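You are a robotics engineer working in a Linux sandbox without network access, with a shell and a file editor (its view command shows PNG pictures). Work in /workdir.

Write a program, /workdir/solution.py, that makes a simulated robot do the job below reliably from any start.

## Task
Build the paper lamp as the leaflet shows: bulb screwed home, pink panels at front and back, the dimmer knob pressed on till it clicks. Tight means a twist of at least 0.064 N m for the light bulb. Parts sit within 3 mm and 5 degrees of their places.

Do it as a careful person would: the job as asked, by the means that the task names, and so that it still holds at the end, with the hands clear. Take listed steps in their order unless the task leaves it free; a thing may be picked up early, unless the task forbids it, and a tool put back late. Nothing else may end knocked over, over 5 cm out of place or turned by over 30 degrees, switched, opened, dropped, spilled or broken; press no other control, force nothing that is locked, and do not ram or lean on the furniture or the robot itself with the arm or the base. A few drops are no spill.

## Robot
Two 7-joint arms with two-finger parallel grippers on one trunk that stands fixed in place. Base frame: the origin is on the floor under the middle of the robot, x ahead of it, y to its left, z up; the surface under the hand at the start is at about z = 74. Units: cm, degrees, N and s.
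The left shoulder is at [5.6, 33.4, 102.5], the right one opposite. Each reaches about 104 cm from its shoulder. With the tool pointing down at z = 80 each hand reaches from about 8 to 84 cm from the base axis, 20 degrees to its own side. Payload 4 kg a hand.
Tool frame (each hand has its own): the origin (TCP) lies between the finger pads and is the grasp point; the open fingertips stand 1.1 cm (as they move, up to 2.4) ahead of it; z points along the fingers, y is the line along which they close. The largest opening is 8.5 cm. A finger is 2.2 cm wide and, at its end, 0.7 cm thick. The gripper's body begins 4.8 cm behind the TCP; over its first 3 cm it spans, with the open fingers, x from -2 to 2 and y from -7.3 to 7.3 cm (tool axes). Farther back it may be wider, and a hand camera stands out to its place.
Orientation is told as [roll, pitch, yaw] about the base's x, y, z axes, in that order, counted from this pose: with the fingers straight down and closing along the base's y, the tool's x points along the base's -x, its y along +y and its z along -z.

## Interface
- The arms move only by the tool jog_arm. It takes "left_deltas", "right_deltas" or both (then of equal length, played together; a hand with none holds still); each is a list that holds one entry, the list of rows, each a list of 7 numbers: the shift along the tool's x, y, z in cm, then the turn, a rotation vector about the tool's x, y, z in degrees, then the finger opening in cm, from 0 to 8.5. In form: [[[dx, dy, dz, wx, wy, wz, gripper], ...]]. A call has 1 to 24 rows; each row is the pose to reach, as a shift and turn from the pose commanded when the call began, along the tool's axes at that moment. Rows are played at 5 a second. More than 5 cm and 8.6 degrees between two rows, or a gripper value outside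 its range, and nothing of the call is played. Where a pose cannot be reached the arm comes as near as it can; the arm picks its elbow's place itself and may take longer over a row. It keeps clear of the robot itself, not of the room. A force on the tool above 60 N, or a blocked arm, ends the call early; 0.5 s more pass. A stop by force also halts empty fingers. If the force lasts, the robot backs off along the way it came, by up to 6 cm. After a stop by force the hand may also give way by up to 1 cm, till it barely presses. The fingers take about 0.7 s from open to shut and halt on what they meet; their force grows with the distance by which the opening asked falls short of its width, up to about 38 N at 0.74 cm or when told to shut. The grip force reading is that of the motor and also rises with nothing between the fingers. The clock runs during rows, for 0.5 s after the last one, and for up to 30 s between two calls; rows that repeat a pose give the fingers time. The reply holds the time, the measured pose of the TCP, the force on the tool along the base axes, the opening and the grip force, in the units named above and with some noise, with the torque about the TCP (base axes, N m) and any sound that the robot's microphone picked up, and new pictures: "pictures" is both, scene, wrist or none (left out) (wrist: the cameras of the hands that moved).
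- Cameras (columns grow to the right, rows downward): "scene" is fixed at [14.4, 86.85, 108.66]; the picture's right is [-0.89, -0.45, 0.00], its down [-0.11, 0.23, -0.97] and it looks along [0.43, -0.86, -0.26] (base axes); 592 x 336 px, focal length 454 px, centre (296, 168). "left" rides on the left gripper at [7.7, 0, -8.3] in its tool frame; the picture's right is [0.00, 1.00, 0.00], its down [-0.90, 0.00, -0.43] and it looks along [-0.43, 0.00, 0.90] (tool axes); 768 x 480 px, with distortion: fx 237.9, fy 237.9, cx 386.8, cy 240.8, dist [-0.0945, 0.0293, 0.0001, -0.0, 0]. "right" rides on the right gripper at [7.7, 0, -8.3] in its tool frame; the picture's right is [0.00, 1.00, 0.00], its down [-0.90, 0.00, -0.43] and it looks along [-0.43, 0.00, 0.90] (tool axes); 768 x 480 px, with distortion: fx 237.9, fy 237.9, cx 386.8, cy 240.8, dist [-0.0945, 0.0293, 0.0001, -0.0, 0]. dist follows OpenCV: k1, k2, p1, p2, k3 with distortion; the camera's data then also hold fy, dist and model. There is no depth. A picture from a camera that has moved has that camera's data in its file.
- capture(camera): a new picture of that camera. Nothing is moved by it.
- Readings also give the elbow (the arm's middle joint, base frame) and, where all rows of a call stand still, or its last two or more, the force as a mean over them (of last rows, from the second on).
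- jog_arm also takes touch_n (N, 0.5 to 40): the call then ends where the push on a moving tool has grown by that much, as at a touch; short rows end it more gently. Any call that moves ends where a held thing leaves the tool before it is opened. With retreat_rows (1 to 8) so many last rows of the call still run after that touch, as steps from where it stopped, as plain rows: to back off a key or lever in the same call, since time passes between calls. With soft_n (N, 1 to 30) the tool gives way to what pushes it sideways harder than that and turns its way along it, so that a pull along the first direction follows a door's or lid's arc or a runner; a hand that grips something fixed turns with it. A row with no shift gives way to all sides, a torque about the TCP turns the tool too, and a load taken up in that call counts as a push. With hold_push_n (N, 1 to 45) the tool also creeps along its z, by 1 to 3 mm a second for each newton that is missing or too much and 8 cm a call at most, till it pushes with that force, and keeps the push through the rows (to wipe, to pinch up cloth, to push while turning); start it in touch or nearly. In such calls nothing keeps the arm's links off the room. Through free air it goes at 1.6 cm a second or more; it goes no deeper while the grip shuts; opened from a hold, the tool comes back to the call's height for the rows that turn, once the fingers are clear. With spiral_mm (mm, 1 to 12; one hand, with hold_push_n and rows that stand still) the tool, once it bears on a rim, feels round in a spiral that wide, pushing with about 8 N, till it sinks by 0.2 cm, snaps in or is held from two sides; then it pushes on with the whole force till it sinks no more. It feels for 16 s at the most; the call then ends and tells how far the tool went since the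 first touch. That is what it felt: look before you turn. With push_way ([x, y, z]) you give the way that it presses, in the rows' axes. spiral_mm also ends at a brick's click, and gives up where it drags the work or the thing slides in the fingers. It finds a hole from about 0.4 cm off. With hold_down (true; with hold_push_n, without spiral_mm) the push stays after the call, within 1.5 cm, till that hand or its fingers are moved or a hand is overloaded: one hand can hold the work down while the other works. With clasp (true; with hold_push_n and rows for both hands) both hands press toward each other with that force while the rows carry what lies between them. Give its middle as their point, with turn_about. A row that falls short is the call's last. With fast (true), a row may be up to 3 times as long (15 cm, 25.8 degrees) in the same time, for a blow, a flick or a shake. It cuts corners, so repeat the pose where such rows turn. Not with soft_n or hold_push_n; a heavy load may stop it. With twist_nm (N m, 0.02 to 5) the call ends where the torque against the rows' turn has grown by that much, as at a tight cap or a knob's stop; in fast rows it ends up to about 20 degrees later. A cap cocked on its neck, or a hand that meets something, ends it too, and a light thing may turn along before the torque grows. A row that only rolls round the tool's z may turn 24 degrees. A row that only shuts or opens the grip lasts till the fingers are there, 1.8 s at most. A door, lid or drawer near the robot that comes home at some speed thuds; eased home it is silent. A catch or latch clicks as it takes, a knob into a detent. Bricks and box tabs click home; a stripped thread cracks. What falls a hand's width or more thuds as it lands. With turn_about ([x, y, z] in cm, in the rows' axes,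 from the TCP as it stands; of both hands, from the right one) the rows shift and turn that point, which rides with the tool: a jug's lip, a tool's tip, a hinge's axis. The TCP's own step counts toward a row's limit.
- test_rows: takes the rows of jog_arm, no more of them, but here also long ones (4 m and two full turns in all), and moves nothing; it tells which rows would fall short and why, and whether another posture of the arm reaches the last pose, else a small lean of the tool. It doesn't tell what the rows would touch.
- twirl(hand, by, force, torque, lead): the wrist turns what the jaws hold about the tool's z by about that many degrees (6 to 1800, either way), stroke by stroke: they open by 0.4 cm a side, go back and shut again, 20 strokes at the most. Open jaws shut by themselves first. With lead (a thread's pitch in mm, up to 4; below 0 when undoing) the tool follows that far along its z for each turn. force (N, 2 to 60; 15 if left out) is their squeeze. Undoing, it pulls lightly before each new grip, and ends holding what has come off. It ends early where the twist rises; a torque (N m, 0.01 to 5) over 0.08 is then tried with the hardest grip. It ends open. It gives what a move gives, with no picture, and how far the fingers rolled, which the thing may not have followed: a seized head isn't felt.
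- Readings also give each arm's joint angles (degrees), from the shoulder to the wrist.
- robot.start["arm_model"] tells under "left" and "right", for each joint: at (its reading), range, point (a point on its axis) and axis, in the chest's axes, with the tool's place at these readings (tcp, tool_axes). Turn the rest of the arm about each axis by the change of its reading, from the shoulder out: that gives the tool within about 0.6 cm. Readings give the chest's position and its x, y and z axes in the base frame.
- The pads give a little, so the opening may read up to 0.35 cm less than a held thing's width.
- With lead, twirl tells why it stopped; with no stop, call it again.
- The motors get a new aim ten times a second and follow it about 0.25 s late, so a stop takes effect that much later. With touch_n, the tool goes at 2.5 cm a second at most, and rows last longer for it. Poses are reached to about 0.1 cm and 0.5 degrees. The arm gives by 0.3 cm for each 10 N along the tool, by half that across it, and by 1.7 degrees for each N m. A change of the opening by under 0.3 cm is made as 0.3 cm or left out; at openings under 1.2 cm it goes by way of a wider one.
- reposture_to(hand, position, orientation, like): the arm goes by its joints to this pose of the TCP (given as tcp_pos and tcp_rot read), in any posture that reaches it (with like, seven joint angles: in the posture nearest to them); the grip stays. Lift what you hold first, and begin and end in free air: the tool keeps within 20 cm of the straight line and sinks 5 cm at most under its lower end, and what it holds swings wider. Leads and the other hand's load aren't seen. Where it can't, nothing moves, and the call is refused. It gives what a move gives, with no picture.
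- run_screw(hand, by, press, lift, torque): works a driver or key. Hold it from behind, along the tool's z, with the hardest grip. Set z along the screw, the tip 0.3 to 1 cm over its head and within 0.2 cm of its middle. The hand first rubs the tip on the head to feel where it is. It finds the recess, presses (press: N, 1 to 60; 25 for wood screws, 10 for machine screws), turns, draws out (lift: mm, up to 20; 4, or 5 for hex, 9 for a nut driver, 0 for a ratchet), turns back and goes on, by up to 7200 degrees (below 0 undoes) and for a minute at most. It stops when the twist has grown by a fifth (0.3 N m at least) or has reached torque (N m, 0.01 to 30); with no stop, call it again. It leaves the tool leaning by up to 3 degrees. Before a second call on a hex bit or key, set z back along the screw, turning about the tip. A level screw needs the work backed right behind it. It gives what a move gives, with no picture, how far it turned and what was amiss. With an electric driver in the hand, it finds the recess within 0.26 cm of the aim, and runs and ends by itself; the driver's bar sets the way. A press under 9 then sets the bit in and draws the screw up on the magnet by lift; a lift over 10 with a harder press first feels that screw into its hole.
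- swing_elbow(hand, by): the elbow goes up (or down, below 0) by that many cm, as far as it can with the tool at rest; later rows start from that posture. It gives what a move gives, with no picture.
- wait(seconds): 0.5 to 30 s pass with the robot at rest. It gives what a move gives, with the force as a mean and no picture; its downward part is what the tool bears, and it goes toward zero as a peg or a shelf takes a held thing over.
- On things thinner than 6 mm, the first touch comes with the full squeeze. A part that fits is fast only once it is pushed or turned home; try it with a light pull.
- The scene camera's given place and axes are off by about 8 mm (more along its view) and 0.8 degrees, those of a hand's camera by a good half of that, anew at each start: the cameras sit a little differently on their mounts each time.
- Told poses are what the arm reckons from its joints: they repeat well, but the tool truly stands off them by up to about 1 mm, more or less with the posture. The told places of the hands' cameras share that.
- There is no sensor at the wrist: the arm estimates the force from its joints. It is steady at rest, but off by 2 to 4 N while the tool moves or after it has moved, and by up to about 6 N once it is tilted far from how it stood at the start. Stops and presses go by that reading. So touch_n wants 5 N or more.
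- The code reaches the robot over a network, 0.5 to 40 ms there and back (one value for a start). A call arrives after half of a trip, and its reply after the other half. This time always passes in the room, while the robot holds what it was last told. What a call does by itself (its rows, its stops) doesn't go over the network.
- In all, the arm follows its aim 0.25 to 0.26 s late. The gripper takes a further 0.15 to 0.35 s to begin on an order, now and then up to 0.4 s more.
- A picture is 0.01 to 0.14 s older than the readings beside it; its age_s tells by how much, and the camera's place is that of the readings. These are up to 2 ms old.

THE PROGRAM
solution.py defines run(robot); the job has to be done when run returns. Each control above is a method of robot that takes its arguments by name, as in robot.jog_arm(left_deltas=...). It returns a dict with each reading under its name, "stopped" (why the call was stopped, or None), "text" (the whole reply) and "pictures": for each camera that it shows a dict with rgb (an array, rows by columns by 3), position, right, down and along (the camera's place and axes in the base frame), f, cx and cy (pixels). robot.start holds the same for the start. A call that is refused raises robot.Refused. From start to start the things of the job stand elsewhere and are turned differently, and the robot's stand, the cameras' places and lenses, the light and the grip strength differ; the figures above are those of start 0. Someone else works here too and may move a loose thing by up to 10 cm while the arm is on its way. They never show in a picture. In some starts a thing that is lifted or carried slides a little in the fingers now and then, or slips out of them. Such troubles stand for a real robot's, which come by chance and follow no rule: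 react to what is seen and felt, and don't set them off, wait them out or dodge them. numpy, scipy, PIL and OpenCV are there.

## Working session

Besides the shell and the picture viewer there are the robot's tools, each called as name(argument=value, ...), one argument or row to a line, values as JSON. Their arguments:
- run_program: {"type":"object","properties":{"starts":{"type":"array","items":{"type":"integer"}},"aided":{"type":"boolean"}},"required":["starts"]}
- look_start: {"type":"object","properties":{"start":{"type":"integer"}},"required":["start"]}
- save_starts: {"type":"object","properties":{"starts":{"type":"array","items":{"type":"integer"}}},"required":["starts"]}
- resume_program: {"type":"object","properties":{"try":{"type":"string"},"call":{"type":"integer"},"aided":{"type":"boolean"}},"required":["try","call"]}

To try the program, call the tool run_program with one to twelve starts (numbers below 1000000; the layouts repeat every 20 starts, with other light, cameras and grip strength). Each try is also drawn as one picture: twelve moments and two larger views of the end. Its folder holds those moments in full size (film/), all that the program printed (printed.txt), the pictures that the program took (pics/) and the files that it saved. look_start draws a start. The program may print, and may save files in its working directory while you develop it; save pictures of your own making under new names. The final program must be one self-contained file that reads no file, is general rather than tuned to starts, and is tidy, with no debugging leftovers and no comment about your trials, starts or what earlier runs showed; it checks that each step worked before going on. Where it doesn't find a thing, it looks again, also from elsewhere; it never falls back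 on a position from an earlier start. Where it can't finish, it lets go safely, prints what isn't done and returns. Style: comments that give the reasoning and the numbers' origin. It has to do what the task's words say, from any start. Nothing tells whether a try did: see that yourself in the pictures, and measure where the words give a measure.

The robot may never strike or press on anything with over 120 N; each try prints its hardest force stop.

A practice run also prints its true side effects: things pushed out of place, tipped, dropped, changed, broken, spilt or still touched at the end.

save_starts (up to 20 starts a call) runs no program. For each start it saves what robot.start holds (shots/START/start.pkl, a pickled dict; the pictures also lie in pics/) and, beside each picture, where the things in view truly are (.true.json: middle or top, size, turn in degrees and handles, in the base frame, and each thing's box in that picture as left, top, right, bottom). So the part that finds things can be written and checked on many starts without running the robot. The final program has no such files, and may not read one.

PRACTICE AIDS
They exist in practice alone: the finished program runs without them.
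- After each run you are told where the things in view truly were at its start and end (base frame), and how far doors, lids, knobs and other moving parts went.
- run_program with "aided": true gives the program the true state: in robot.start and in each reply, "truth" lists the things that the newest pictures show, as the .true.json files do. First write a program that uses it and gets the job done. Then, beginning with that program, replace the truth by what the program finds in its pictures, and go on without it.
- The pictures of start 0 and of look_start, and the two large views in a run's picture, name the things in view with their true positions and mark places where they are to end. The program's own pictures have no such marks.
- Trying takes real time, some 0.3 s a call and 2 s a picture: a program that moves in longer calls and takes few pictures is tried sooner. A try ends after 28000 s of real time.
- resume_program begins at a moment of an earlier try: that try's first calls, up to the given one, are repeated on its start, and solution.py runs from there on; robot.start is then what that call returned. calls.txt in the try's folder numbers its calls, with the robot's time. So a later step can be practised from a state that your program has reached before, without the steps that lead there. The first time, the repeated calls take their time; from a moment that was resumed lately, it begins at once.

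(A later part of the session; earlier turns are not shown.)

```bash
cd /workdir && cat src/e_hand.py
```

```text
# --------------------------------------------------------------------------------- moving

ROW_CM, ROW_DEGREES = 4.5, 8.3      # just inside what jog_arm allows between two rows
MOST_TILT = 64      # with the hand any flatter, its wrist and forearm come near the table
SHOULDER = np.array([6.1, 33.6, 102.5])     # these sizes are from the robot's arm model
UPPER_ARM, FOREARM = 42.0, 31.5
ARM = UPPER_ARM + FOREARM - 1.2     # the elbow is never quite straight


def to_swing(pose, near):
    """A tool pose as position, swing of the fingers from straight down, and twist about them.
    The twist follows the last joint, so it is counted on through whole turns, from `near`."""
    up = -pose[:3, 2]
    swing = unit(np.cross(UP, up)) * np.degrees(np.arccos(np.clip(up[2], -1, 1)))
    twist = heading(turn(*-swing) @ pose @ turn(y=180))
    return np.r_[pose[:3, 3], swing[:2], near + (twist - near + 180) % 360 - 180]


def from_swing(six):
    return shift(*six[:3]) @ turn(*six[3:5]) @ turn(z=six[5]) @ turn(y=180)


def between(start, goal, step):
    """Poses from one swing form to another, at most `step` cm and a row's turn apart."""
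    count = int(max(norm((goal - start)[:3]) / step, norm((goal - start)[3:]) / ROW_DEGREES)) + 1
    while True:
        poses = [from_swing(six) for six in np.linspace(start, goal, count + 1)]
        if all(angle_between(a, b) <= ROW_DEGREES for a, b in zip(poses, poses[1:])):
            return poses[1:]
        count += 1


class Hand:
    """One arm with its gripper and camera."""

    def __init__(self, bench, name):
        self.bench, self.name = bench, name
        self.side = 1 if name == "left" else -1
        self.shoulder = SHOULDER * (1, self.side, 1)
        self.home = tool_pose((46, 38 * self.side, 104), yaw=120 * self.side)
        self.asked, self.held, self.view = 8.5, None, None
        told, camera = bench.state["pictures"][name], np.eye(4)
        camera[:3] = np.transpose([told[key] for key in ("right", "down", "along", "position")])
        self.mount = to_pose(to_six(inv(self.pose) @ camera))

    def reading(self, key):
        return self.bench.state[f"{self.name}_{key}"]

    @property
    def pose(self):
        return tool_pose(self.reading("tcp_pos"), *self.reading("tcp_rot"))

    @property
    def swing(self):
        return self.swing_at(self.pose, self.reading("joint angles")[6])

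    @property
    def other(self):
        return next(hand for hand in self.bench.hands if hand is not self)

    @property
    def load(self):
        return self.held and (self.held, self.held.local)

    def body(self, pose=None):
        shape = hand_shape(min(self.reading("opening"), 8.5))
        return Thing("hand", shape, self.pose if pose is None else pose)

    def look(self):
        picture = self.bench.robot.capture(camera=self.name)["pictures"][self.name]
        self.view = View(picture, self.pose, self.mount, [hand.body() for hand in self.bench.hands])
        return self.view

    def imagine(self, pose, bodies):
        """A view from another pose, good for telling what it would show."""
        view = copy.copy(self.view)
        view.pose, view.hands = pose @ self.mount, bodies
        return view

    def aiming(self, target, azimuth, tilt, distance, twist):
        """The tool's pose that has the camera `distance` from a target, on the side of `azimuth`
        and `tilt` from overhead. The target then shows well clear of the fingers."""
        out = turn(z=azimuth)[:3, 0]
        pose = from_swing(np.r_[0, 0, 0, tilt * np.cross(UP, out)[:2], twist])
        pose[:3, 3] = target - distance * pose[:3, 2] - pose[:3, :3] @ self.mount[:3, 3]
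        return pose

    def stretch(self, pose):
        return norm(carry(pose, (0, 0, -WRIST)) - self.shoulder)

    def forearm(self, pose):
        """Elbow and wrist for a tool pose. The arm keeps its elbow up and some 30 degrees out."""
        wrist, length = carry(pose, (0, 0, -WRIST)), self.stretch(pose)
        line = (wrist - self.shoulder) / length
        along = min((UPPER_ARM ** 2 - FOREARM ** 2 + length ** 2) / (2 * length), UPPER_ARM)
        out = turn(*-30 * self.side * line)[:3, :3] @ unit(UP - line * line[2])
        return self.shoulder + along * line + np.sqrt(UPPER_ARM ** 2 - along ** 2) * out, wrist

    def wrist_angles(self, pose):
        """The last two joints' angles at a tool pose; their ranges are 117 and 175 either way."""
        elbow, wrist = self.forearm(pose)
        x, y, z = unit(wrist - elbow) @ pose[:3, :3]
        return np.degrees([np.arccos(z), np.arctan2(-self.side * y, x)])

    def swing_at(self, pose, roll=None):
        """A pose in swing form. With the last joint at zero the twist is about 150 degrees."""
        roll = self.wrist_angles(pose)[1] if roll is None else roll
        return to_swing(pose, self.side * (150 - roll))

    def strain(self, pose):
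        """How awkward a pose is for the arm: 0 is easy, 3 is near its limits. These are the
        joints' ranges, the straight wrist, the trunk, the other arm's side, and a wrist so near
        and high that the upper arm passes the vertical, which spins the shoulder round."""
        bend, roll = np.abs(self.wrist_angles(pose))
        tilt, stretch, wrist = 180 - lean(pose), self.stretch(pose), carry(pose, (0, 0, -WRIST))
        overhead = norm(wrist - self.shoulder - UPPER_ARM * UP) - FOREARM
        if (tilt > MOST_TILT or roll > 160 or not 22 < bend < 114 or stretch > ARM - 0.7
                or overhead < 1.5):
            return np.inf
        excess = ((roll - 110) / 30, (bend - 95) / 10, (40 - bend) / 12, (stretch - 64) / 5,
                  (42 - stretch) / 5, (28 - wrist[0]) / 4, (5 - self.side * wrist[1]) / 12,
                  (8 - overhead) / 4)
        return tilt / 40 + roll / 300 + np.maximum(excess, 0).sum()

    def balls(self, poses, opening=None, load=None):
        """The hand and forearm at each of the poses, as the middles and radii of balls. A load
        (thing, its pose in the tool's frame) counts as part of the hand."""
        balls = hand_balls(self.reading("opening") if opening is None else opening)
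        if load:
            points = np.vstack([solid.points for solid in load[0].shape.solids])
            points = carry(load[1], points[::len(points) // 120 + 1])
            balls = np.vstack([balls, np.c_[points, np.zeros(len(points))]])
        middles = [np.vstack([carry(pose, balls[:, :3]), np.linspace(*self.forearm(pose), 5)])
                   for pose in poses]
        return np.array(middles), np.r_[balls[:, 3], np.full(5, 5.5)]

    def gaps(self, poses, opening=None, leave_out=(), load=None):
        """How near the hand, at any of the poses, comes to the table and to each thing."""
        middles, radii = self.balls(poses, opening, load)
        things = [t for t in self.bench.things if t not in (*leave_out, load and load[0])]
        return np.array([(middles[..., 2] - radii).min() - self.bench.table] + [
            (thing.shape.gap(carry(inv(thing.pose), middles)) - radii).min() for thing in things])

    def gap_to_other(self, poses, other_pose=None):
        mine, my_radii = self.balls(poses, load=self.load)
        theirs, radii = self.other.balls([self.other.pose if other_pose is None else other_pose],
                                         load=self.other.load)
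        distances = cdist(mine.reshape(-1, 3), theirs[0]) - radii
        return (distances.min(1) - np.tile(my_radii, len(poses))).min()

    def rows(self, poses):
        """The poses as rows of a call, their rotation vectors kept free of jumps."""
        back, rows, last = inv(self.pose), [], np.zeros(3)
        for pose in poses:
            six = to_six(back @ pose)
            last = min((six[3:], six[3:] - 360 * unit(six[3:])), key=lambda way: norm(way - last))
            rows.append([*map(float, six[:3]), *map(float, last), float(self.asked)])
        return {f"{self.name}_deltas": [rows]}

    def reaches(self, path):
        """Asks the robot whether the arm can follow the path from where it is."""
        if max(map(self.stretch, path)) > ARM + 0.5:
            return False
        picks = np.unique(np.linspace(0, len(path) - 1, 24).round().astype(int))
        try:
            answer = self.bench.robot.test_rows(**self.rows([path[i] for i in picks]))
        except self.bench.robot.Refused:
            return False
        return not any("fall short" in key for key in answer)

    def follow(self, path, **stops):
        """Plays the path and tells whether it ran to its end."""
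        for first in range(0, len(path), 20):
            # Each call goes on from the pose commanded last, which the measured one can miss
            # by a millimetre; so its rows are taken relative to the path itself.
            amiss = self.pose @ inv(path[first - 1]) if first else np.eye(4)
            rows = self.rows([amiss @ pose for pose in path[first:first + 20]])
            stopped = self.bench.do("jog_arm", **rows, **stops)["stopped"]
            if self.held and not self.held.kind.is_gripped(self.reading("opening")):
                name = self.held.name
                self.let_loose()
                raise Setback(f"the {name} slipped out of the fingers")
            if stopped:
                return False
        return True

    def line(self, goal, step=ROW_CM, **stops):
        start = self.swing
        return self.follow(between(start, to_swing(goal, start[5]), step), **stops)

    def lower(self, depth, step, touch):
        """Goes straight down in rows of `step` cm, and tells whether it met nothing. The arm
        stops 0.25 s late, so shorter rows make a softer touch."""
        return depth < 0.05 or self.line(raised(self.pose, -depth), step, touch_n=touch)

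    def settle(self, goal, within=0.05, point=(0, 0, 0)):
        """Goes to a pose and corrects what the joints' friction leaves, as seen at `point`."""
        for _ in range(6):
            self.line(goal)
            if norm(carry(self.pose, point) - carry(goal, point)) < within:
                break

    def grip(self, opening):
        self.asked = opening
        self.follow([self.pose])

    def let_loose(self):
        self.held.pass_to(None)
        self.held = None

    def route(self, start, goal, opening=None, load=None, mind_other=False):
        """The shortest clear way between two tool poses that goes up, across and down, maybe
        backing out first, or by a bend. It is kept as low as may be, for the arm's reach."""
        goal = self.swing_at(goal)
        aside = np.r_[unit(np.cross(goal[:3] - start[:3], UP)), 0, 0, 0]
        ways = []
        for back, height in itertools.product((0, 7), min(start[2], goal[2]) + np.arange(0, 36, 2)):
            out = start - np.r_[back * from_swing(start)[:3, 2], 0, 0, 0]
            rise, drop = out.copy(), goal.copy()
            rise[2], drop[2] = max(out[2], height), max(goal[2], height)
            for share, bend in ((0, 0), *itertools.product((0.15, 0.85), (-14, -7, 7, 14))):
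                corners = [start, out, rise, rise + share * (drop - rise) + bend * aside, drop, goal]
                legs = [(a, b) for a, b in zip(corners, corners[1:]) if norm(b - a) > 0.01]
                ways.append((sum(norm((b - a)[:3]) for a, b in legs) + 5 * bool(bend) + back, legs))
        # A way need not be roomier than its own ends are.
        ends = [from_swing(start), from_swing(goal)]
        needed = np.minimum(1.5, self.gaps(ends, opening, load=load) - 0.2)
        apart = self.room_for_other()

        @functools.cache
        def is_clear(a, b):
            poses = between(np.array(a), np.array(b), 1.5)
            return (self.stretch(poses[-1]) <= ARM
                    and (self.gaps(poses, opening, load=load) >= needed).all()
                    and not (mind_other and self.gap_to_other(poses) < apart))

        for _, legs in sorted(ways, key=lambda way: way[0]):
            if all(is_clear(tuple(a), tuple(b)) for a, b in legs[-1:] + legs[:-1]):
                # A corner is held for a row, so that the lagging arm does not cut it.
                return [pose for a, b in legs for pose in (*between(a, b, ROW_CM), from_swing(b))]
        return None

    def room_for_other(self):
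        """The gap to keep to the other arm: 3 cm, unless they are nearer than that already."""
        return min(3, self.gap_to_other([self.pose]) - 0.3)

    def travel(self, goal, push=True):
        """Goes to a pose by a clear way, and tells whether there was one. With `push` the other
        hand makes room; without, the way leads round it."""
        if not push and self.gap_to_other([goal]) < 3:
            return False
        path = self.route(self.swing, goal, load=self.load, mind_other=not push)
        if path is None:
            return False
        if path and not (self.has_room(path, push) and self.follow(path)):
            return False
        if norm(self.pose[:3, 3] - goal[:3, 3]) > 0.25:
            self.line(goal)
        return True

    def has_room(self, path, push=True):
        """Whether the arm can follow the path; with `push`, if need be after the other hand has
        gone home."""
        if self.gap_to_other(path) > self.room_for_other() - 0.1 and self.reaches(path):
            return True
        return (push and not self.other.held and not self.other.is_home()
                and self.other.travel(self.other.home, push=False) and self.has_room(path, False))

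    def is_home(self):
        return norm(self.pose[:3, 3] - self.home[:3, 3]) < 2

    def take_working_posture(self):
        """The arms start in all sorts of postures; this is the one that `forearm` describes."""
        height = max(self.pose[2, 3], 104)      # above the kit even after the 5 cm it may sink
        self.line(raised(self.pose, height - self.pose[2, 3]))
        self.bench.do("reposture_to", hand=self.name, position=[45, 26 * self.side, 104],
                      orientation=[0, 0, 0], like=[-35, 30, -65, 88, 28, 85, 145])

    def unwind(self):
        """Puts the arm back in its working posture if the shoulder has wound up toward its stop."""
        first, second = self.reading("joint angles")[:2]
        if abs(first) > 110 or second < 0:
            for hand in (self.other, self):
                hand.travel(hand.home)
            self.take_working_posture()
```

```bash
cd /workdir && sed -n 1,330p src/f_job.py
```

```text
# ------------------------------------------------------------------------------- handling

APPROACH = 7.0      # a grasp is come at in a straight line from this far above
LIFT = 3.5          # takes a part out of its slot, the deepest of which is 2 cm
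HOVER = 2.5         # the first look at a part over its seat is from this far above the entry
# Where to try next if a part does not go in; its clearance is about 0.1 cm.
PECKS = [(radius * np.cos(angle), radius * np.sin(angle))
         for radius, first in ((0.11, 0), (0.15, 45), (0.24, 0), (0.3, 45))
         for angle in np.radians(first + np.array([0, 180, 90, 270]))]


class Kind:
    """How one kind of part is handled.

    width, opening, squeeze: what the gripper reads on it, opens to, and is asked to shut to.
    entry: how far above its seat it meets the mouth. turns: the turns of the seat that are alike.
    grasps: poses of the tool in the part's frame; makeshifts: more of them, less safe or less
    handy. play: how far it may be off in the fingers, along and about the tool's axes; flat pads
    leave it only the plane between them.
    """

    def __init__(self, shape, width, opening, squeeze, entry, turns, grasps, makeshifts=(),
                 play=(0.5, 0.05, 0.5, 0.5, 6, 0.5)):
        self.shape, self.width, self.opening, self.squeeze = shape, width, opening, squeeze
        self.entry, self.turns, self.play = entry, range(0, 360, turns), play
        self.grasps = [(grasp, 0) for grasp in grasps] + [(grasp, 3) for grasp in makeshifts]

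    def is_gripped(self, opening):
        return (self.width + self.squeeze) / 2 < opening < self.width + 0.35


def above(pose, distance):
    """A tool pose moved upward in the plane between its pads, so that a part slides out."""
    closing = pose[:3, 1]
    return shift(*distance * unit(UP - closing * closing[2])) @ pose


def grasps_at(point, ahead, spin, pitches):
    """Grasps that have a point of the part on the tool's axis, `ahead` of the TCP."""
    return [turn(z=angle) @ tool_pose(point, pitch=pitch) @ shift(z=-ahead)
            for angle in range(0, 360, spin) for pitch in pitches]


def tip_grasps(y, height, width, spin, pitches):
    """Grasps whose fingertips, 2.2 cm wide, reach down to a height and no farther."""
    return [grasp for pitch in pitches for grasp in grasps_at(
        (0, y, height + 1.1 * abs(np.sin(np.radians(pitch)))), fingertip(width), spin, [pitch])]


# The glass gets about 20 N, the rest the full grip. A lying bulb or a fallen post is taken at a
# slant, so that the hand is at a slant too, and not level, when the part is upright.
BULBS = Kind(BULB, 3.4, 4.8, 3.1, 0.9, 30,
             grasps_at((0, 0, 0), 1.25, 45, (0, 30, -30, -38, -48, 53, 63, 78, -78)),
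             grasps_at((0, 0, 0), 1.8, 180, (63, 78, 90, -63, -78, -90)),
             (0.4, 0.05, 0.4, 5, 8, 5))
KNOBS = Kind(KNOB, 2.55, 4.2, 0, 0.85, 45, tip_grasps(0, 0.3, 2.55, 30, [0]))
POSTS = Kind(POST, 2.0, 3.3, 0, TENON, 90, grasps_at((0, 0, 13.3), 0, 90, (0, -12, -25, -38)),
             grasps_at((0, 0, 11.5), 2.4, 90, (-45, 45)) + grasps_at((0, 0, 7), 1.7, 90, [90]))
PANELS = Kind(PANEL, 0.4, 2.8, 0, POST_BODY, 180,
              grasps_at((0, 0, 12.6), 0, 180, (15, 0, -12, -25, -38)))
FRAMES = Kind(FRAME, 2.6, 4.6, 0, TENON, 90,
              [grasp for y in (-5.3, 5.3) for grasp in tip_grasps(y, 0.2, 2.6, 90, (0, -10, -20))],
              play=(0.5, 0.05, 0.5, 2, 6, 0.5))
LIDS = Kind(LID, 2.16, 4.2, 0, LID_LIP, 90, tip_grasps(0, 0.7, 2.2, 30, (0, -15, -30)),
            play=(0.3, 0.05, 0.3, 2, 6, 6))


class Part(Thing):
    def __init__(self, name, kind, local=None, carrier=None):
        super().__init__(name, kind.shape, local, carrier)
        self.kind = kind


class Transfer:
    """Takes one part to a seat. That is given in the frame of `base`, or else is a place on the
    table."""

    def __init__(self, bench, part, seat, base=None):
        self.bench, self.part, self.kind = bench, part, part.kind
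        self.place = Thing("seat", part.shape, seat, base)
        self.hand, self.grasp, self.origin = None, None, copy.copy(part)
        # A panel has to pass between the tenons before it meets the grooves.
        self.hover = self.kind.entry + HOVER + (TENON - 0.5 if self.kind is PANELS else 0)
        self.turns = self.kind.turns if base else [0]

    def over_seat(self, height, offset=(0, 0)):
        """The tool's pose that has the held part this high over its seat."""
        return shift(*offset, height) @ self.place.pose @ inv(self.part.local)

    def effort(self, hand, pose, rise):
        """What speaks against coming down to a pose from `rise` above: strain and crowding."""
        strain = max(hand.strain(pose), hand.strain(above(pose, rise)))
        if strain == np.inf:
            return strain
        way = [above(pose, height) for height in np.linspace(0, rise, 5)]
        gaps = np.minimum(hand.gaps(way, self.kind.opening, [self.part]),
                          hand.gaps([pose], self.kind.width, [self.part]))
        return strain + 3 * np.maximum(0, 1.2 - gaps[1:]).sum() if gaps.min() > 0.05 else np.inf

    def options(self):
        """The hands, grasps and turns of the seat that might do, the easiest first."""
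        options = []
        for hand, (grasp, risk) in itertools.product(self.bench.hands, self.kind.grasps):
            taking = risk + self.effort(hand, self.part.pose @ grasp, APPROACH)
            for angle in self.turns if taking < np.inf else ():
                put = self.place.pose @ turn(z=angle) @ grasp
                # The other hand looks from its side, and sees best along the closing direction.
                setting = self.effort(hand, put, self.hover) + 1.5 * put[0, 1] ** 2
                if setting < np.inf:
                    options.append((taking + setting, hand, grasp, angle))
        return sorted(options, key=lambda option: option[0])

    def plan(self, limit=np.inf):
        """Chooses the easiest option whose whole way is clear and within the arm's reach, and
        tells whether there is one with an effort under the limit."""
        for effort, hand, grasp, angle in self.options()[:40]:
            if effort > limit:
                break
            take, put = self.part.pose @ grasp, self.place.pose @ turn(z=angle) @ grasp
            there = hand.route(hand.swing, above(take, APPROACH), self.kind.opening)
            onward = hand.route(hand.swing_at(above(take, LIFT)), raised(put, self.hover),
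                                self.kind.width, (self.part, inv(grasp)))
            if there is not None and onward is not None:
                if hand.has_room([*there, take, take, *onward, put, put]):
                    self.hand, self.grasp = hand, grasp
                    self.place.local = self.place.local @ turn(z=angle)
                    return True
        return False

    def look_at_part(self):
        """Measures the part again from near, since it may have been moved. Posts and panels show
        badly from above, so they are measured by what they stand in, if by anything."""
        part, things = self.part, self.bench.things
        seen = part.carrier if self.kind in (POSTS, PANELS) else part
        if seen:
            before = seen.pose
            spread = (0.5, 0.5, 0.1, 4, 4, 0) if seen.carrier else ON_TABLE
            support = fit([self.hand.look()], seen, things, spread, shift(*before[:3, 3]))
            if support < GLIMPSED or norm((seen.pose - before)[:3, 3]) > 1.5:
                seen.pose = before
                raise Setback(f"the {seen.name} is not where it was")

    def pick(self):
        hand, part = self.hand, self.part
        hand.grip(self.kind.opening)
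        if not hand.travel(above(part.pose @ self.grasp, APPROACH)):
            raise Setback(f"the hand did not get to the {part.name}")
        for high, low in ((APPROACH, APPROACH / 2), (APPROACH / 2, 0)):
            self.look_at_part()
            goal = part.pose @ self.grasp
            hand.line(above(goal, high))
            if not hand.line(above(goal, low), 0.5, touch_n=8):
                raise Setback(f"the hand met something over the {part.name}")
        hand.settle(goal, 0.1)
        hand.grip(self.kind.squeeze)
        if not self.kind.is_gripped(hand.reading("opening")):
            raise Setback(f"the fingers missed the {part.name}")
        self.origin = copy.copy(part)
        part.carrier, part.local, part.stands_true, hand.held = hand, inv(self.grasp), False, part
        hand.line(above(hand.pose, LIFT), 0.7)

    def gauge(self):
        """Measures the lamp, and the part in the fingers, in the same two pictures. The part may
        have turned between the pads or slid down, which a fit finds only from a start near it."""
        hand, part, held = self.hand, self.part, self.part.local
        scene = self.bench.view_lamp(hand), part, self.bench.things, self.kind.play, hand.pose
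        fit_from([hand.pose @ turn(y=angle) @ held
                  for angle in (0, 6, -6, 12, -12, 20, -20, 30, -30, 42, -42)], *scene)
        slid = [raised(part.pose, -length) for length in (0, 0.6, 1.2, 1.8, 2.4, -0.6)]
        if fit_from(slid, *scene) < GLIMPSED:
            part.local = held

    def height(self):
        return self.part.pose[2, 3] - self.place.pose[2, 3]

    def come_over_seat(self):
        """Brings the part over its seat by a clear way, and the other hand to watch it."""
        hand, seated, name = self.hand, self.over_seat(0), self.part.name
        room = hand.gaps([seated], leave_out=[self.part]).min()
        if 180 - lean(seated) > MOST_TILT + 6 or room < -0.3:
            raise Setback(f"the {name} has slid too far in the fingers")
        if not hand.travel(self.over_seat(self.hover)):
            raise Setback(f"the hand did not get to the lamp with the {name}")
        self.bench.watch(hand, self.part, [seated])

    def insert(self):
        """Lowers the part to just over the mouth of its seat and then into it, measuring before
        each move. Where it lands on a rim instead, it is lifted and tried again, after the second
        time a little aside: sliding it over the rim would drag the lamp along."""
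        hand, entry = self.hand, self.kind.entry
        self.come_over_seat()
        for count, offset in enumerate([(0, 0)] * 3 + PECKS):
            # The bulb's globe hides its cap from the hand's own camera, so that it takes two
            # views from the side to tell how it leans.
            if count % 4 == 3 or count == 1 and self.kind is BULBS:
                self.bench.watch(hand, self.part, [self.over_seat(0)], elsewhere=True)
            before = self.over_seat(0)
            self.gauge()
            change = to_six(inv(before) @ self.over_seat(0))
            if norm(change[:3]) > 1 or norm(change[3:]) > 8:
                self.come_over_seat()
            height = max(self.height(), entry + 0.5)
            hand.settle(self.over_seat(height, offset), point=self.part.local[:3, 3])
            if height > entry + 1:
                if hand.lower(height - entry - 0.5, 0.3, 6):
                    continue
            elif self.sink():
                return
            hand.line(raised(hand.pose, max(0.6, entry + 0.6 - self.height())), 1.0)
        raise Setback(f"the {self.part.name} does not go into its seat")

    def sink(self):
        """Lowers the part from just over the mouth, and tells whether it is in."""
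        hand, entry = self.hand, self.kind.entry
        if self.kind is PANELS:
            # A corner that catches on a post turns the panel in the fingers, with little force.
            # So any touch is a miss, and the panel is looked at when 1 cm deep in its grooves.
            if not hand.lower(self.height() - entry + 1, 0.15, 6):
                return False
            self.gauge()
            if self.height() > entry - 0.6 or lean(self.part.pose) > 2.5:
                return False
            hand.lower(self.height() - 1, 0.5, 6)
        # A part that only just meets the rim is guided in by its chamfer, under a second push.
        for touch in (6, 8):
            hand.lower(self.height() + 0.3, 0.15, touch)
            if self.height() < 0.3:
                return True
        return False

    def release(self):
        self.hand.let_loose()
        self.hand.grip(self.kind.opening)
        self.hand.line(above(self.hand.pose, APPROACH), 1.5)

    def is_seated(self):
        """Whether the part, as last measured, is within the task's 3 mm and 5 degrees, with half
        that again for the measuring; it then counts as part of the lamp. The bulb may still
        lean, as it stands loose."""
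        off = to_six(inv(self.place.pose) @ self.part.pose) / (2.5 if self.kind is BULBS else 1)
        if norm(off[:3]) > 0.45 or norm(off[3:]) > 5:
            return False
        self.part.carrier, self.part.local = self.place.carrier, self.place.local
        self.part.stands_true = self.kind in (POSTS, FRAMES)
        return True

    def check(self):
        """Measures the part where it has come to rest, if in doubt from a second side too."""
        part, bench = self.part, self.bench
        for again in (False, True):
            part.carrier, part.local = self.place.carrier, self.place.local
            if again:
                bench.watch(self.hand, part, [], elsewhere=True)
            support = fit(bench.view_lamp(self.hand), part, bench.things, (0.3, 0.3, 0.4, 2, 2, 2))
            if support > GLIMPSED and self.is_seated():
                return
        raise Setback(f"the {part.name} does not sit right")

    def set_down(self, pose):
        """Lowers the held part to a pose until it touches, and lets go; on the rim of a slot it
        is tried a little aside. If there is no way to the pose, it goes down where it is."""
        hand = self.hand
        if hand.travel(raised(pose, LIFT) @ inv(self.part.local)):
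            for offset in [(0, 0), *PECKS]:
                hand.line(shift(*offset, LIFT) @ pose @ inv(self.part.local), 1.0)
                if hand.lower(LIFT + 0.3, 0.2, 5) or self.part.pose[2, 3] < pose[2, 3] + 1:
                    break
        else:
            hand.lower(hand.pose[2, 3] - self.bench.table, 0.3, 5)
        self.release()

    def back_off(self):
        """Leaves the hand empty and clear; a part that it holds goes back where it was."""
        hand = self.hand
        if hand and hand.held:
            with contextlib.suppress(Setback):      # if it slips out now, it is looked for anyway
                hand.line(raised(hand.pose, 1.0))
                return self.set_down(self.origin.pose)
        if hand:
            hand.grip(self.kind.opening)
            hand.line(above(hand.pose, 4.0), 1.5)


# ------------------------------------------------------------------------------------ job

# Where the left hand looks from (x, y, pitch), the right one opposite; 104 cm clears the kit.
LOOKOUTS = ((40, 36, 0), (60, 28, -10), (42, 16, 0), (56, 44, -15), (60, 15, -20), (32, 26, 10))
# Views of the socket for calibration (toward the shoulder, up, tilt, twist). Twists and
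# distances that differ tell the camera's place from the plinth's. The low one keeps the whole
# hand over the plinth, so it is safe before anything else is known.
CALIBRATION = ((7, 21, 22, 140), (7, 21, 22, 70), (6, 21, 35, 0), (0, 9, 8, 0))
BULB_LOOSE, BULB_HOME = 5.55, 4.75      # the globe's middle over the plinth


class Bench:
    """The robot, and what is known of the things on the table."""

    def __init__(self, robot):
        self.robot, self.state, self.heard = robot, robot.start, ""
        self.table, self.things, self.views = TABLE_Z, [], []
        self.hands = [Hand(self, "left"), Hand(self, "right")]
        self.plinth = Thing("plinth", PLINTH)
        self.holder, self.rack = Thing("post holder", HOLDER), Thing("panel rack", RACK)
        self.posts = [Part("post", POSTS, shift(x), self.holder) for x in HOLDER_SLOTS]
        self.panels = [Part("panel", PANELS, shift(x, 0, -RACK_DEPTH) @ turn(z=90), self.rack)
                       for x in RACK_SLOTS]
        self.frame, self.lid = Part("top frame", FRAMES), Part("lid", LIDS)
        self.bulb, self.knob = Part("bulb", BULBS), Part("knob", KNOBS)

    def do(self, control, **arguments):
        self.state = getattr(self.robot, control)(**arguments)
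        lines = self.state["text"].splitlines()
        self.heard += "".join(line for line in lines if line.startswith("heard"))
        return self.state

    def look_from(self, lookout):
        x, y, pitch = lookout
        for hand in self.hands:
            if not hand.held and hand.travel(tool_pose((x, y * hand.side, 104), pitch=pitch), False):
                self.views = self.views[-5:] + [hand.look()]

    def search(self, thing, found):
        """Looks from one place after another until `found` says that the views show the thing."""
        for lookout in LOOKOUTS:
            if self.views and found():
                return
            self.look_from(lookout)
        if not found():
            raise Unfinished(f"the {thing.name} is nowhere to be seen")
```

```bash
cd /workdir && sed -n 330,661p src/f_job.py
```

```text
    def find(self, thing, riders=(), spread=ON_TABLE):
        known = self.things + [t for t in (thing, *riders) if t not in self.things]
        self.search(thing, lambda: (thing is self.bulb and self.bulb_in_holder(known))
                    or locate(thing, self.views, self.table, known, spread))
        self.things = known

    def bulb_in_holder(self, things):
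        before = self.bulb.carrier, self.bulb.local
        self.bulb.carrier, self.bulb.local = self.holder, shift(BULB_SLOT, 0, 2.95)
        views = best_views(self.views, self.bulb, things)
        globe = carry(self.bulb.pose, list(itertools.product((-0.7, 0.7), repeat=3)))
        others = [thing for thing in things if thing is not self.bulb]
        if min(view.share("white", globe, others)[0] for view in views) > 0.6:
            if fit(views, self.bulb, things, (0.3, 0.3, 0.2, 3, 3, 0)) > FOUND:
                return True
        self.bulb.carrier, self.bulb.local = before
        return False

    def calibrate(self, hand):
        """Finds where the hand's camera truly sits, and tells whether the views agree on it."""
        socket = self.plinth.pose[:3, 3]
        back = unit((hand.shoulder - socket) * (1, 1, 0))
        views = []
        for aside, height, tilt, twist in CALIBRATION:
            hand.line(from_swing(np.r_[socket + aside * back + height * UP,
                                       tilt * np.cross(UP, back)[:2], twist * hand.side]))
            views.append(hand.look())
        hand.line(raised(hand.pose, 14))
        hand.travel(hand.home)
        mount, plinth = hand.mount, self.plinth.pose

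        def place(x):
            hand.mount = mount @ to_pose(x[:6])
            self.plinth.pose = plinth @ shift(*x[6:9]) @ turn(z=x[9])
            for view in views:
                view.pose = view.tool @ hand.mount

        support = align([(view, self.plinth) for view in views], place,
                        (0.5, 0.5, 1, 0.6, 0.6, 0.6, 1, 1, 0.2, 2), (16, 10, 6, 3, 2, 2), [])
        if support < 0.8:
            place(np.zeros(10))
        return views if support >= 0.8 else None

    def survey(self):
        """Calibrates the cameras and finds everything, the large things first."""
        for hand in self.hands[::-1]:
            hand.take_working_posture()
        to_do, views = list(self.hands), []
        for _ in range(3):
            self.views = []
            self.find(self.plinth, spread=(1.5, 1.5, 0.5, 1, 1, 6))
            self.plinth.pose = levelled(self.plinth.pose)
            self.plinth.local[2, 3] = self.table + PLINTH_THICK
            while to_do and (taken := self.calibrate(to_do[0])):
                views.append(taken[2])
                to_do.pop(0)
            if not to_do:
                break
        else:
            raise Unfinished("the pictures of the plinth do not agree")
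        self.table, self.views = self.plinth.pose[2, 3] - PLINTH_THICK, views
        for lookout in LOOKOUTS[:2]:
            self.look_from(lookout)
        leaflet = Thing("leaflet", LEAFLET)     # only in the way, so it need not be found
        if locate(leaflet, self.views, self.table, self.things + [leaflet]):
            self.things.append(leaflet)
        for post in self.posts:
            post.stands_true = True
        self.find(self.holder, self.posts)
        self.find(self.rack, self.panels)
        self.sort_panels()
        for part in (self.frame, self.lid, self.bulb, self.knob):
            self.find(part)

    def sort_panels(self):
        """Puts the two white panels before the two pink ones. In the rack they hide each other,
        so it may take views from more sides."""
        for _ in range(3):
            shares = {panel: pinkness(panel, self.views, self.things) for panel in self.panels}
            self.panels.sort(key=shares.get)
            if shares[self.panels[2]] - shares[self.panels[1]] > 0.35:
                for panel, colour in zip(self.panels, ("white", "white", "pink", "pink")):
                    panel.name = f"{colour} panel"
                return
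            self.look_around(self.rack.pose[:3, 3])
            confirm(self.rack, self.views, self.things)
        raise Unfinished("the panels' colours cannot be told apart")

    def look_around(self, point):
        """New views of a spot from five sides and from above. The hands stay over 20 cm from
        the table, since something there is not where it is taken to be."""
        self.views = []
        target = np.r_[point[:2], self.table + 5]
        for azimuth, tilts in ((180, [5]), *itertools.product(range(90, 271, 45), [(25, 40)])):
            options = []
            for hand, *aim in itertools.product(self.hands, tilts, (34, 39), range(0, 360, 45)):
                pose = hand.aiming(target, azimuth, *aim)
                if hand.strain(pose) < 5 and hand.gaps([pose]).min() > 3:
                    options.append((hand.strain(pose) - aim[0] / 10, hand, pose))
            for _, hand, pose in sorted(options, key=lambda option: option[0]):
                if hand.travel(pose):
                    hand.grip(8.5)
                    self.views.append(hand.look())
                    break

    def watch(self, hand, part, poses, elsewhere=False):
        """Sends the other hand to where its camera sees the part and the lamp well, clear of the
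        poses that the hand will take. It looks along the fingers' closing direction, since a part
        can only slip across that; with `elsewhere`, from another side than it does now."""
        watcher, target = hand.other, part.pose[:3, 3]
        taken = elsewhere * watcher.pose[:3, 2]
        watcher.grip(8.5)
        options = []
        for aim in itertools.product(range(60, 301, 20), (35, 50, 62), (25, 33), range(0, 360, 60)):
            pose = watcher.aiming(target, *aim)
            strain = watcher.strain(pose)
            if (strain < 3.5 and hand.gap_to_other([hand.pose, *poses], pose) > 5
                    and watcher.gaps([pose]).min() > 2.5):
                view = watcher.imagine(pose, [hand.body(), watcher.body(pose)])
                options.append((0.4 * strain + aim[2] / 10 + 4 * (taken @ pose[:3, 2]) ** 2
                                - 2.5 * (hand.pose[:3, 1] @ pose[:3, 2]) ** 2
                                - 5 * view.in_sight(part, self.things)
                                - 2 * view.in_sight(self.plinth, self.things), pose))
        for _, pose in sorted(options, key=lambda option: option[0])[:15]:
            if watcher.travel(pose, push=False):
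                break

    def view_lamp(self, hand):
        """Two new views, with the lamp placed by the hand's own and the other hung on the lamp."""
        own, side = hand.look(), hand.other.look()
        before = self.plinth.pose = levelled(self.plinth.pose)
        support = fit([own], self.plinth, self.things, (0.5, 0.5, 0.1, 0.2, 0.2, 1))
        if support < GLIMPSED:
            self.plinth.pose = before
            raise Setback("the plinth is not where it was")
        return [own, side] if anchor(side, self.plinth, self.things) > GLIMPSED else [own]

    def take_stock(self, part, slots=()):
        """After a setback: finds the part, and what stands about it, in new pictures. It may be
        in one of the slots near which it was last, or rest on the table, or lie anyhow."""
        things = self.things
        self.things = others = [thing for thing in things if thing is not part]
        self.look_around(part.pose[:3, 3])
        for thing in (self.plinth, self.holder, self.rack):
            in_sight = sum(view.in_sight(thing, others) > 0.4 for view in self.views)
            if in_sight > 1 and not confirm(thing, self.views, others):
                locate(thing, self.views, self.table, others)
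        spot, may_rest = part.pose[:3, 3], part.shape in RESTS
        in_slots = [pose for slot in slots for pose in poses_in_slot(slot.pose)
                    if (slot.carrier or not may_rest) and norm(slot.pose[:2, 3] - spot[:2]) < 8]
        # In an empty slot the neighbours' edges can lend a support of up to 0.5.
        self.search(part, lambda: (
            locate_among(in_slots, part, self.views, things, least=0.67)
            or may_rest and locate(part, self.views, self.table, things)
            or locate_among(filled_poses(part.shape, self.views, spot, self.table, others),
                            part, self.views, things)))
        self.things = things

    def lay_out(self, part, seat):
        """Moves a part that lies badly to a free place, turned so that it is easy to take to its
        seat. Gives the transfer there, planned, or None."""
        others = [thing for thing in self.things if thing is not part]
        corners = carry(part.pose, part.shape.corners)
        lying = shift(*-corners.mean(0)[:2], self.table - corners[:, 2].min()) @ part.pose

        def crowding(spot):
            middle = np.r_[spot, self.table + 1]
            room = min(thing.shape.gap(carry(inv(thing.pose), middle)) for thing in others)
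            return norm(middle - self.plinth.pose[:3, 3]) / 10 - min(room, part.shape.radius + 7)

        spots = sorted(itertools.product(range(37, 60, 3), range(-42, 43, 3)), key=crowding)
        stand_in, places = copy.copy(part), []
        self.things = others
        for spot, angle in itertools.product((spots[0], spots[6]), range(0, 360, 45)):
            stand_in.carrier, stand_in.local = None, shift(*spot) @ turn(z=angle) @ lying
            for onward in Transfer(self, stand_in, seat, self.plinth).options()[:1]:
                for there in Transfer(self, part, stand_in.pose).options()[:1]:
                    places.append((onward[0] + there[0] / 2, stand_in.pose))
        self.things = others + [part]
        for _, place in sorted(places, key=lambda entry: entry[0])[:4]:
            transfer = Transfer(self, part, place)
            if transfer.plan():
                return transfer
        return None

    def mount(self, part, seat):
        """Sets a part into its seat. One that no hand can take there as it lies is first laid
        out anew, and so is the bulb, once, if the arm would be near its limits."""
        most_effort = 5.5 if part.kind is BULBS else np.inf
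        for _ in range(6):
            for hand in self.hands:
                hand.unwind()
            transfer = Transfer(self, part, seat, self.plinth)
            try:
                if transfer.plan(most_effort):
                    transfer.pick()
                    transfer.insert()
                    transfer.release()
                    transfer.check()
                    return
                most_effort, reason = np.inf, f"neither hand has a clear way with the {part.name}"
                if not part.carrier and (aside := self.lay_out(part, seat)):
                    transfer = aside
                    transfer.pick()
                    transfer.set_down(transfer.place.pose)
                    self.take_stock(part)
            except Setback as setback:
                reason = str(setback)
                print(f"Setback: {reason}.")
                transfer.back_off()
                self.take_stock(part, (transfer.place, transfer.origin))
                if transfer.place.carrier and transfer.is_seated():
                    return
        raise Unfinished(reason)

    def go_over(self, part, height, level, opening):
        """Takes a hand, fingers down, to a height above a level over a part's seat, and measures
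        the lamp from there. Gives the hand, and the tool's pose at that level."""
        def pose(yaw):
            return tool_pose(carry(self.plinth.pose, part.local[:3, 3]) + level * UP, yaw=yaw)

        def effort(option):
            hand, yaw = option
            room = hand.gaps([pose(yaw)], opening, [self.bulb, self.knob]).min()
            way = norm(hand.swing - hand.swing_at(pose(yaw)))
            return hand.strain(pose(yaw)) + 3 * max(0, 2 - room) + way / 200

        for hand in self.hands:
            hand.unwind()
        for hand, yaw in sorted(itertools.product(self.hands, range(0, 360, 30)), key=effort)[:12]:
            hand.grip(opening)
            if hand.travel(raised(pose(yaw), height)):
                self.watch(hand, part, [pose(yaw) @ turn(z=angle) for angle in range(0, 360, 45)])
                self.view_lamp(hand)
                hand.settle(raised(pose(yaw), height))
                return hand, pose(yaw)
        raise Setback(f"neither hand gets over the {part.name}")

    def screw_bulb(self):
        """Turns the bulb until it is tight, and measures that it has gone down its thread."""
        hand, goal = self.go_over(self.bulb, 5, 0.65, 5.5)
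        if not hand.lower(5, 0.5, 8):
            hand.line(raised(hand.pose, 5), 1.5)
            raise Setback("the hand met something over the bulb")
        hand.settle(goal)
        # The thread takes about three turns of 2.6 mm. 0.08 N m is a quarter over the twist
        # asked for, and the most that the robot tries without its hardest grip on the glass.
        tight = any("twist" in (self.do("twirl", hand=hand.name, by=720, force=15, torque=0.08,
                                        lead=2.6)["stopped"] or "") for _ in range(3))
        hand.grip(5.5)
        hand.line(raised(hand.pose, 5), 1.5)
        self.bulb.local = shift(z=BULB_HOME)
        support = fit(self.view_lamp(hand), self.bulb, self.things, (0.2, 0.2, 0.5, 2, 2, 0))
        height = self.bulb.local[2, 3]
        self.bulb.local = shift(z=np.clip(height, BULB_HOME, BULB_LOOSE))
        if not tight or support < GLIMPSED or height > BULB_HOME + 0.3:
            raise Setback("the bulb is not screwed home")

    def press_knob(self):
        """Pushes the knob down with the shut fingers until its click is heard."""
        hand, _ = self.go_over(self.knob, 1.5, KNOB_HIGH + fingertip(0), 0)
        hand.lower(2.2, 0.2, 6)
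        # Each step adds about 4 N; the task names 45 N at most, and the arm stops at 60 N.
        for _ in range(20):
            if "snap" in self.heard or norm(hand.reading("force")) > 53:
                break
            hand.line(raised(hand.pose, -0.2))
        hand.line(raised(hand.pose, 6), 1.0)
        if "snap" not in self.heard:
            raise Setback("the knob has not clicked")

    def persist(self, step):
        """Tries a step on the lamp up to three times, with a new look at the plinth in between."""
        for _ in range(3):
            try:
                return step()
            except Setback as setback:
                reason = str(setback)
                print(f"Setback: {reason}.")
                self.look_around(self.plinth.pose[:3, 3])
                if not confirm(self.plinth, self.views, self.things):
                    self.find(self.plinth)
        raise Unfinished(reason)

    def build(self):
        """Works through the leaflet, and yields the name of each step once it is done."""
        self.survey()
        self.mount(self.bulb, shift(z=BULB_LOOSE))
        self.persist(self.screw_bulb)
        yield "bulb"
        self.heard = ""
        self.mount(self.knob, shift(SHAFT_X, 0, 0.15))
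        self.persist(self.press_knob)
        yield "knob"
        # The post nearest to the lamp goes first, so that the others are not in its way.
        posts = sorted(self.posts, key=lambda post: norm((post.pose - self.plinth.pose)[:2, 3]))
        for post, (a, b) in zip(posts, CORNERS):
            self.mount(post, shift(a * POST_PITCH, b * POST_PITCH))
        yield "posts"
        for panel, y in zip(self.panels[:2], (POST_PITCH, -POST_PITCH)):
            self.mount(panel, shift(0, y))
        yield "white panels"
        for panel, x in zip(self.panels[2:], (POST_PITCH, -POST_PITCH)):
            self.mount(panel, shift(x) @ turn(z=90))
        yield "pink panels"
        self.mount(self.frame, shift(z=POST_BODY))
        yield "top frame"
        self.mount(self.lid, shift(z=POST_BODY + FRAME_THICK))
        yield "lid"

    def withdraw(self):
        """Takes both hands away from the work; what one still holds is set down first."""
        for hand in self.hands:
            with contextlib.suppress(Setback, self.robot.Refused):
                if hand.held:
                    hand.lower(hand.pose[2, 3] - self.table, 0.3, 5)
                    hand.let_loose()
                    hand.grip(hand.reading("opening") + 1.5)
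                hand.travel(hand.home)


def run(robot):
    bench = Bench(robot)
    to_do = ["bulb", "knob", "posts", "white panels", "pink panels", "top frame", "lid"]
    try:
        for step in bench.build():
            to_do.remove(step)
        print("The lamp is built.")
    except (Unfinished, robot.Refused) as reason:
        print(f"Stopped: {reason}. Not done: {', '.join(to_do)}.")
    bench.withdraw()
```

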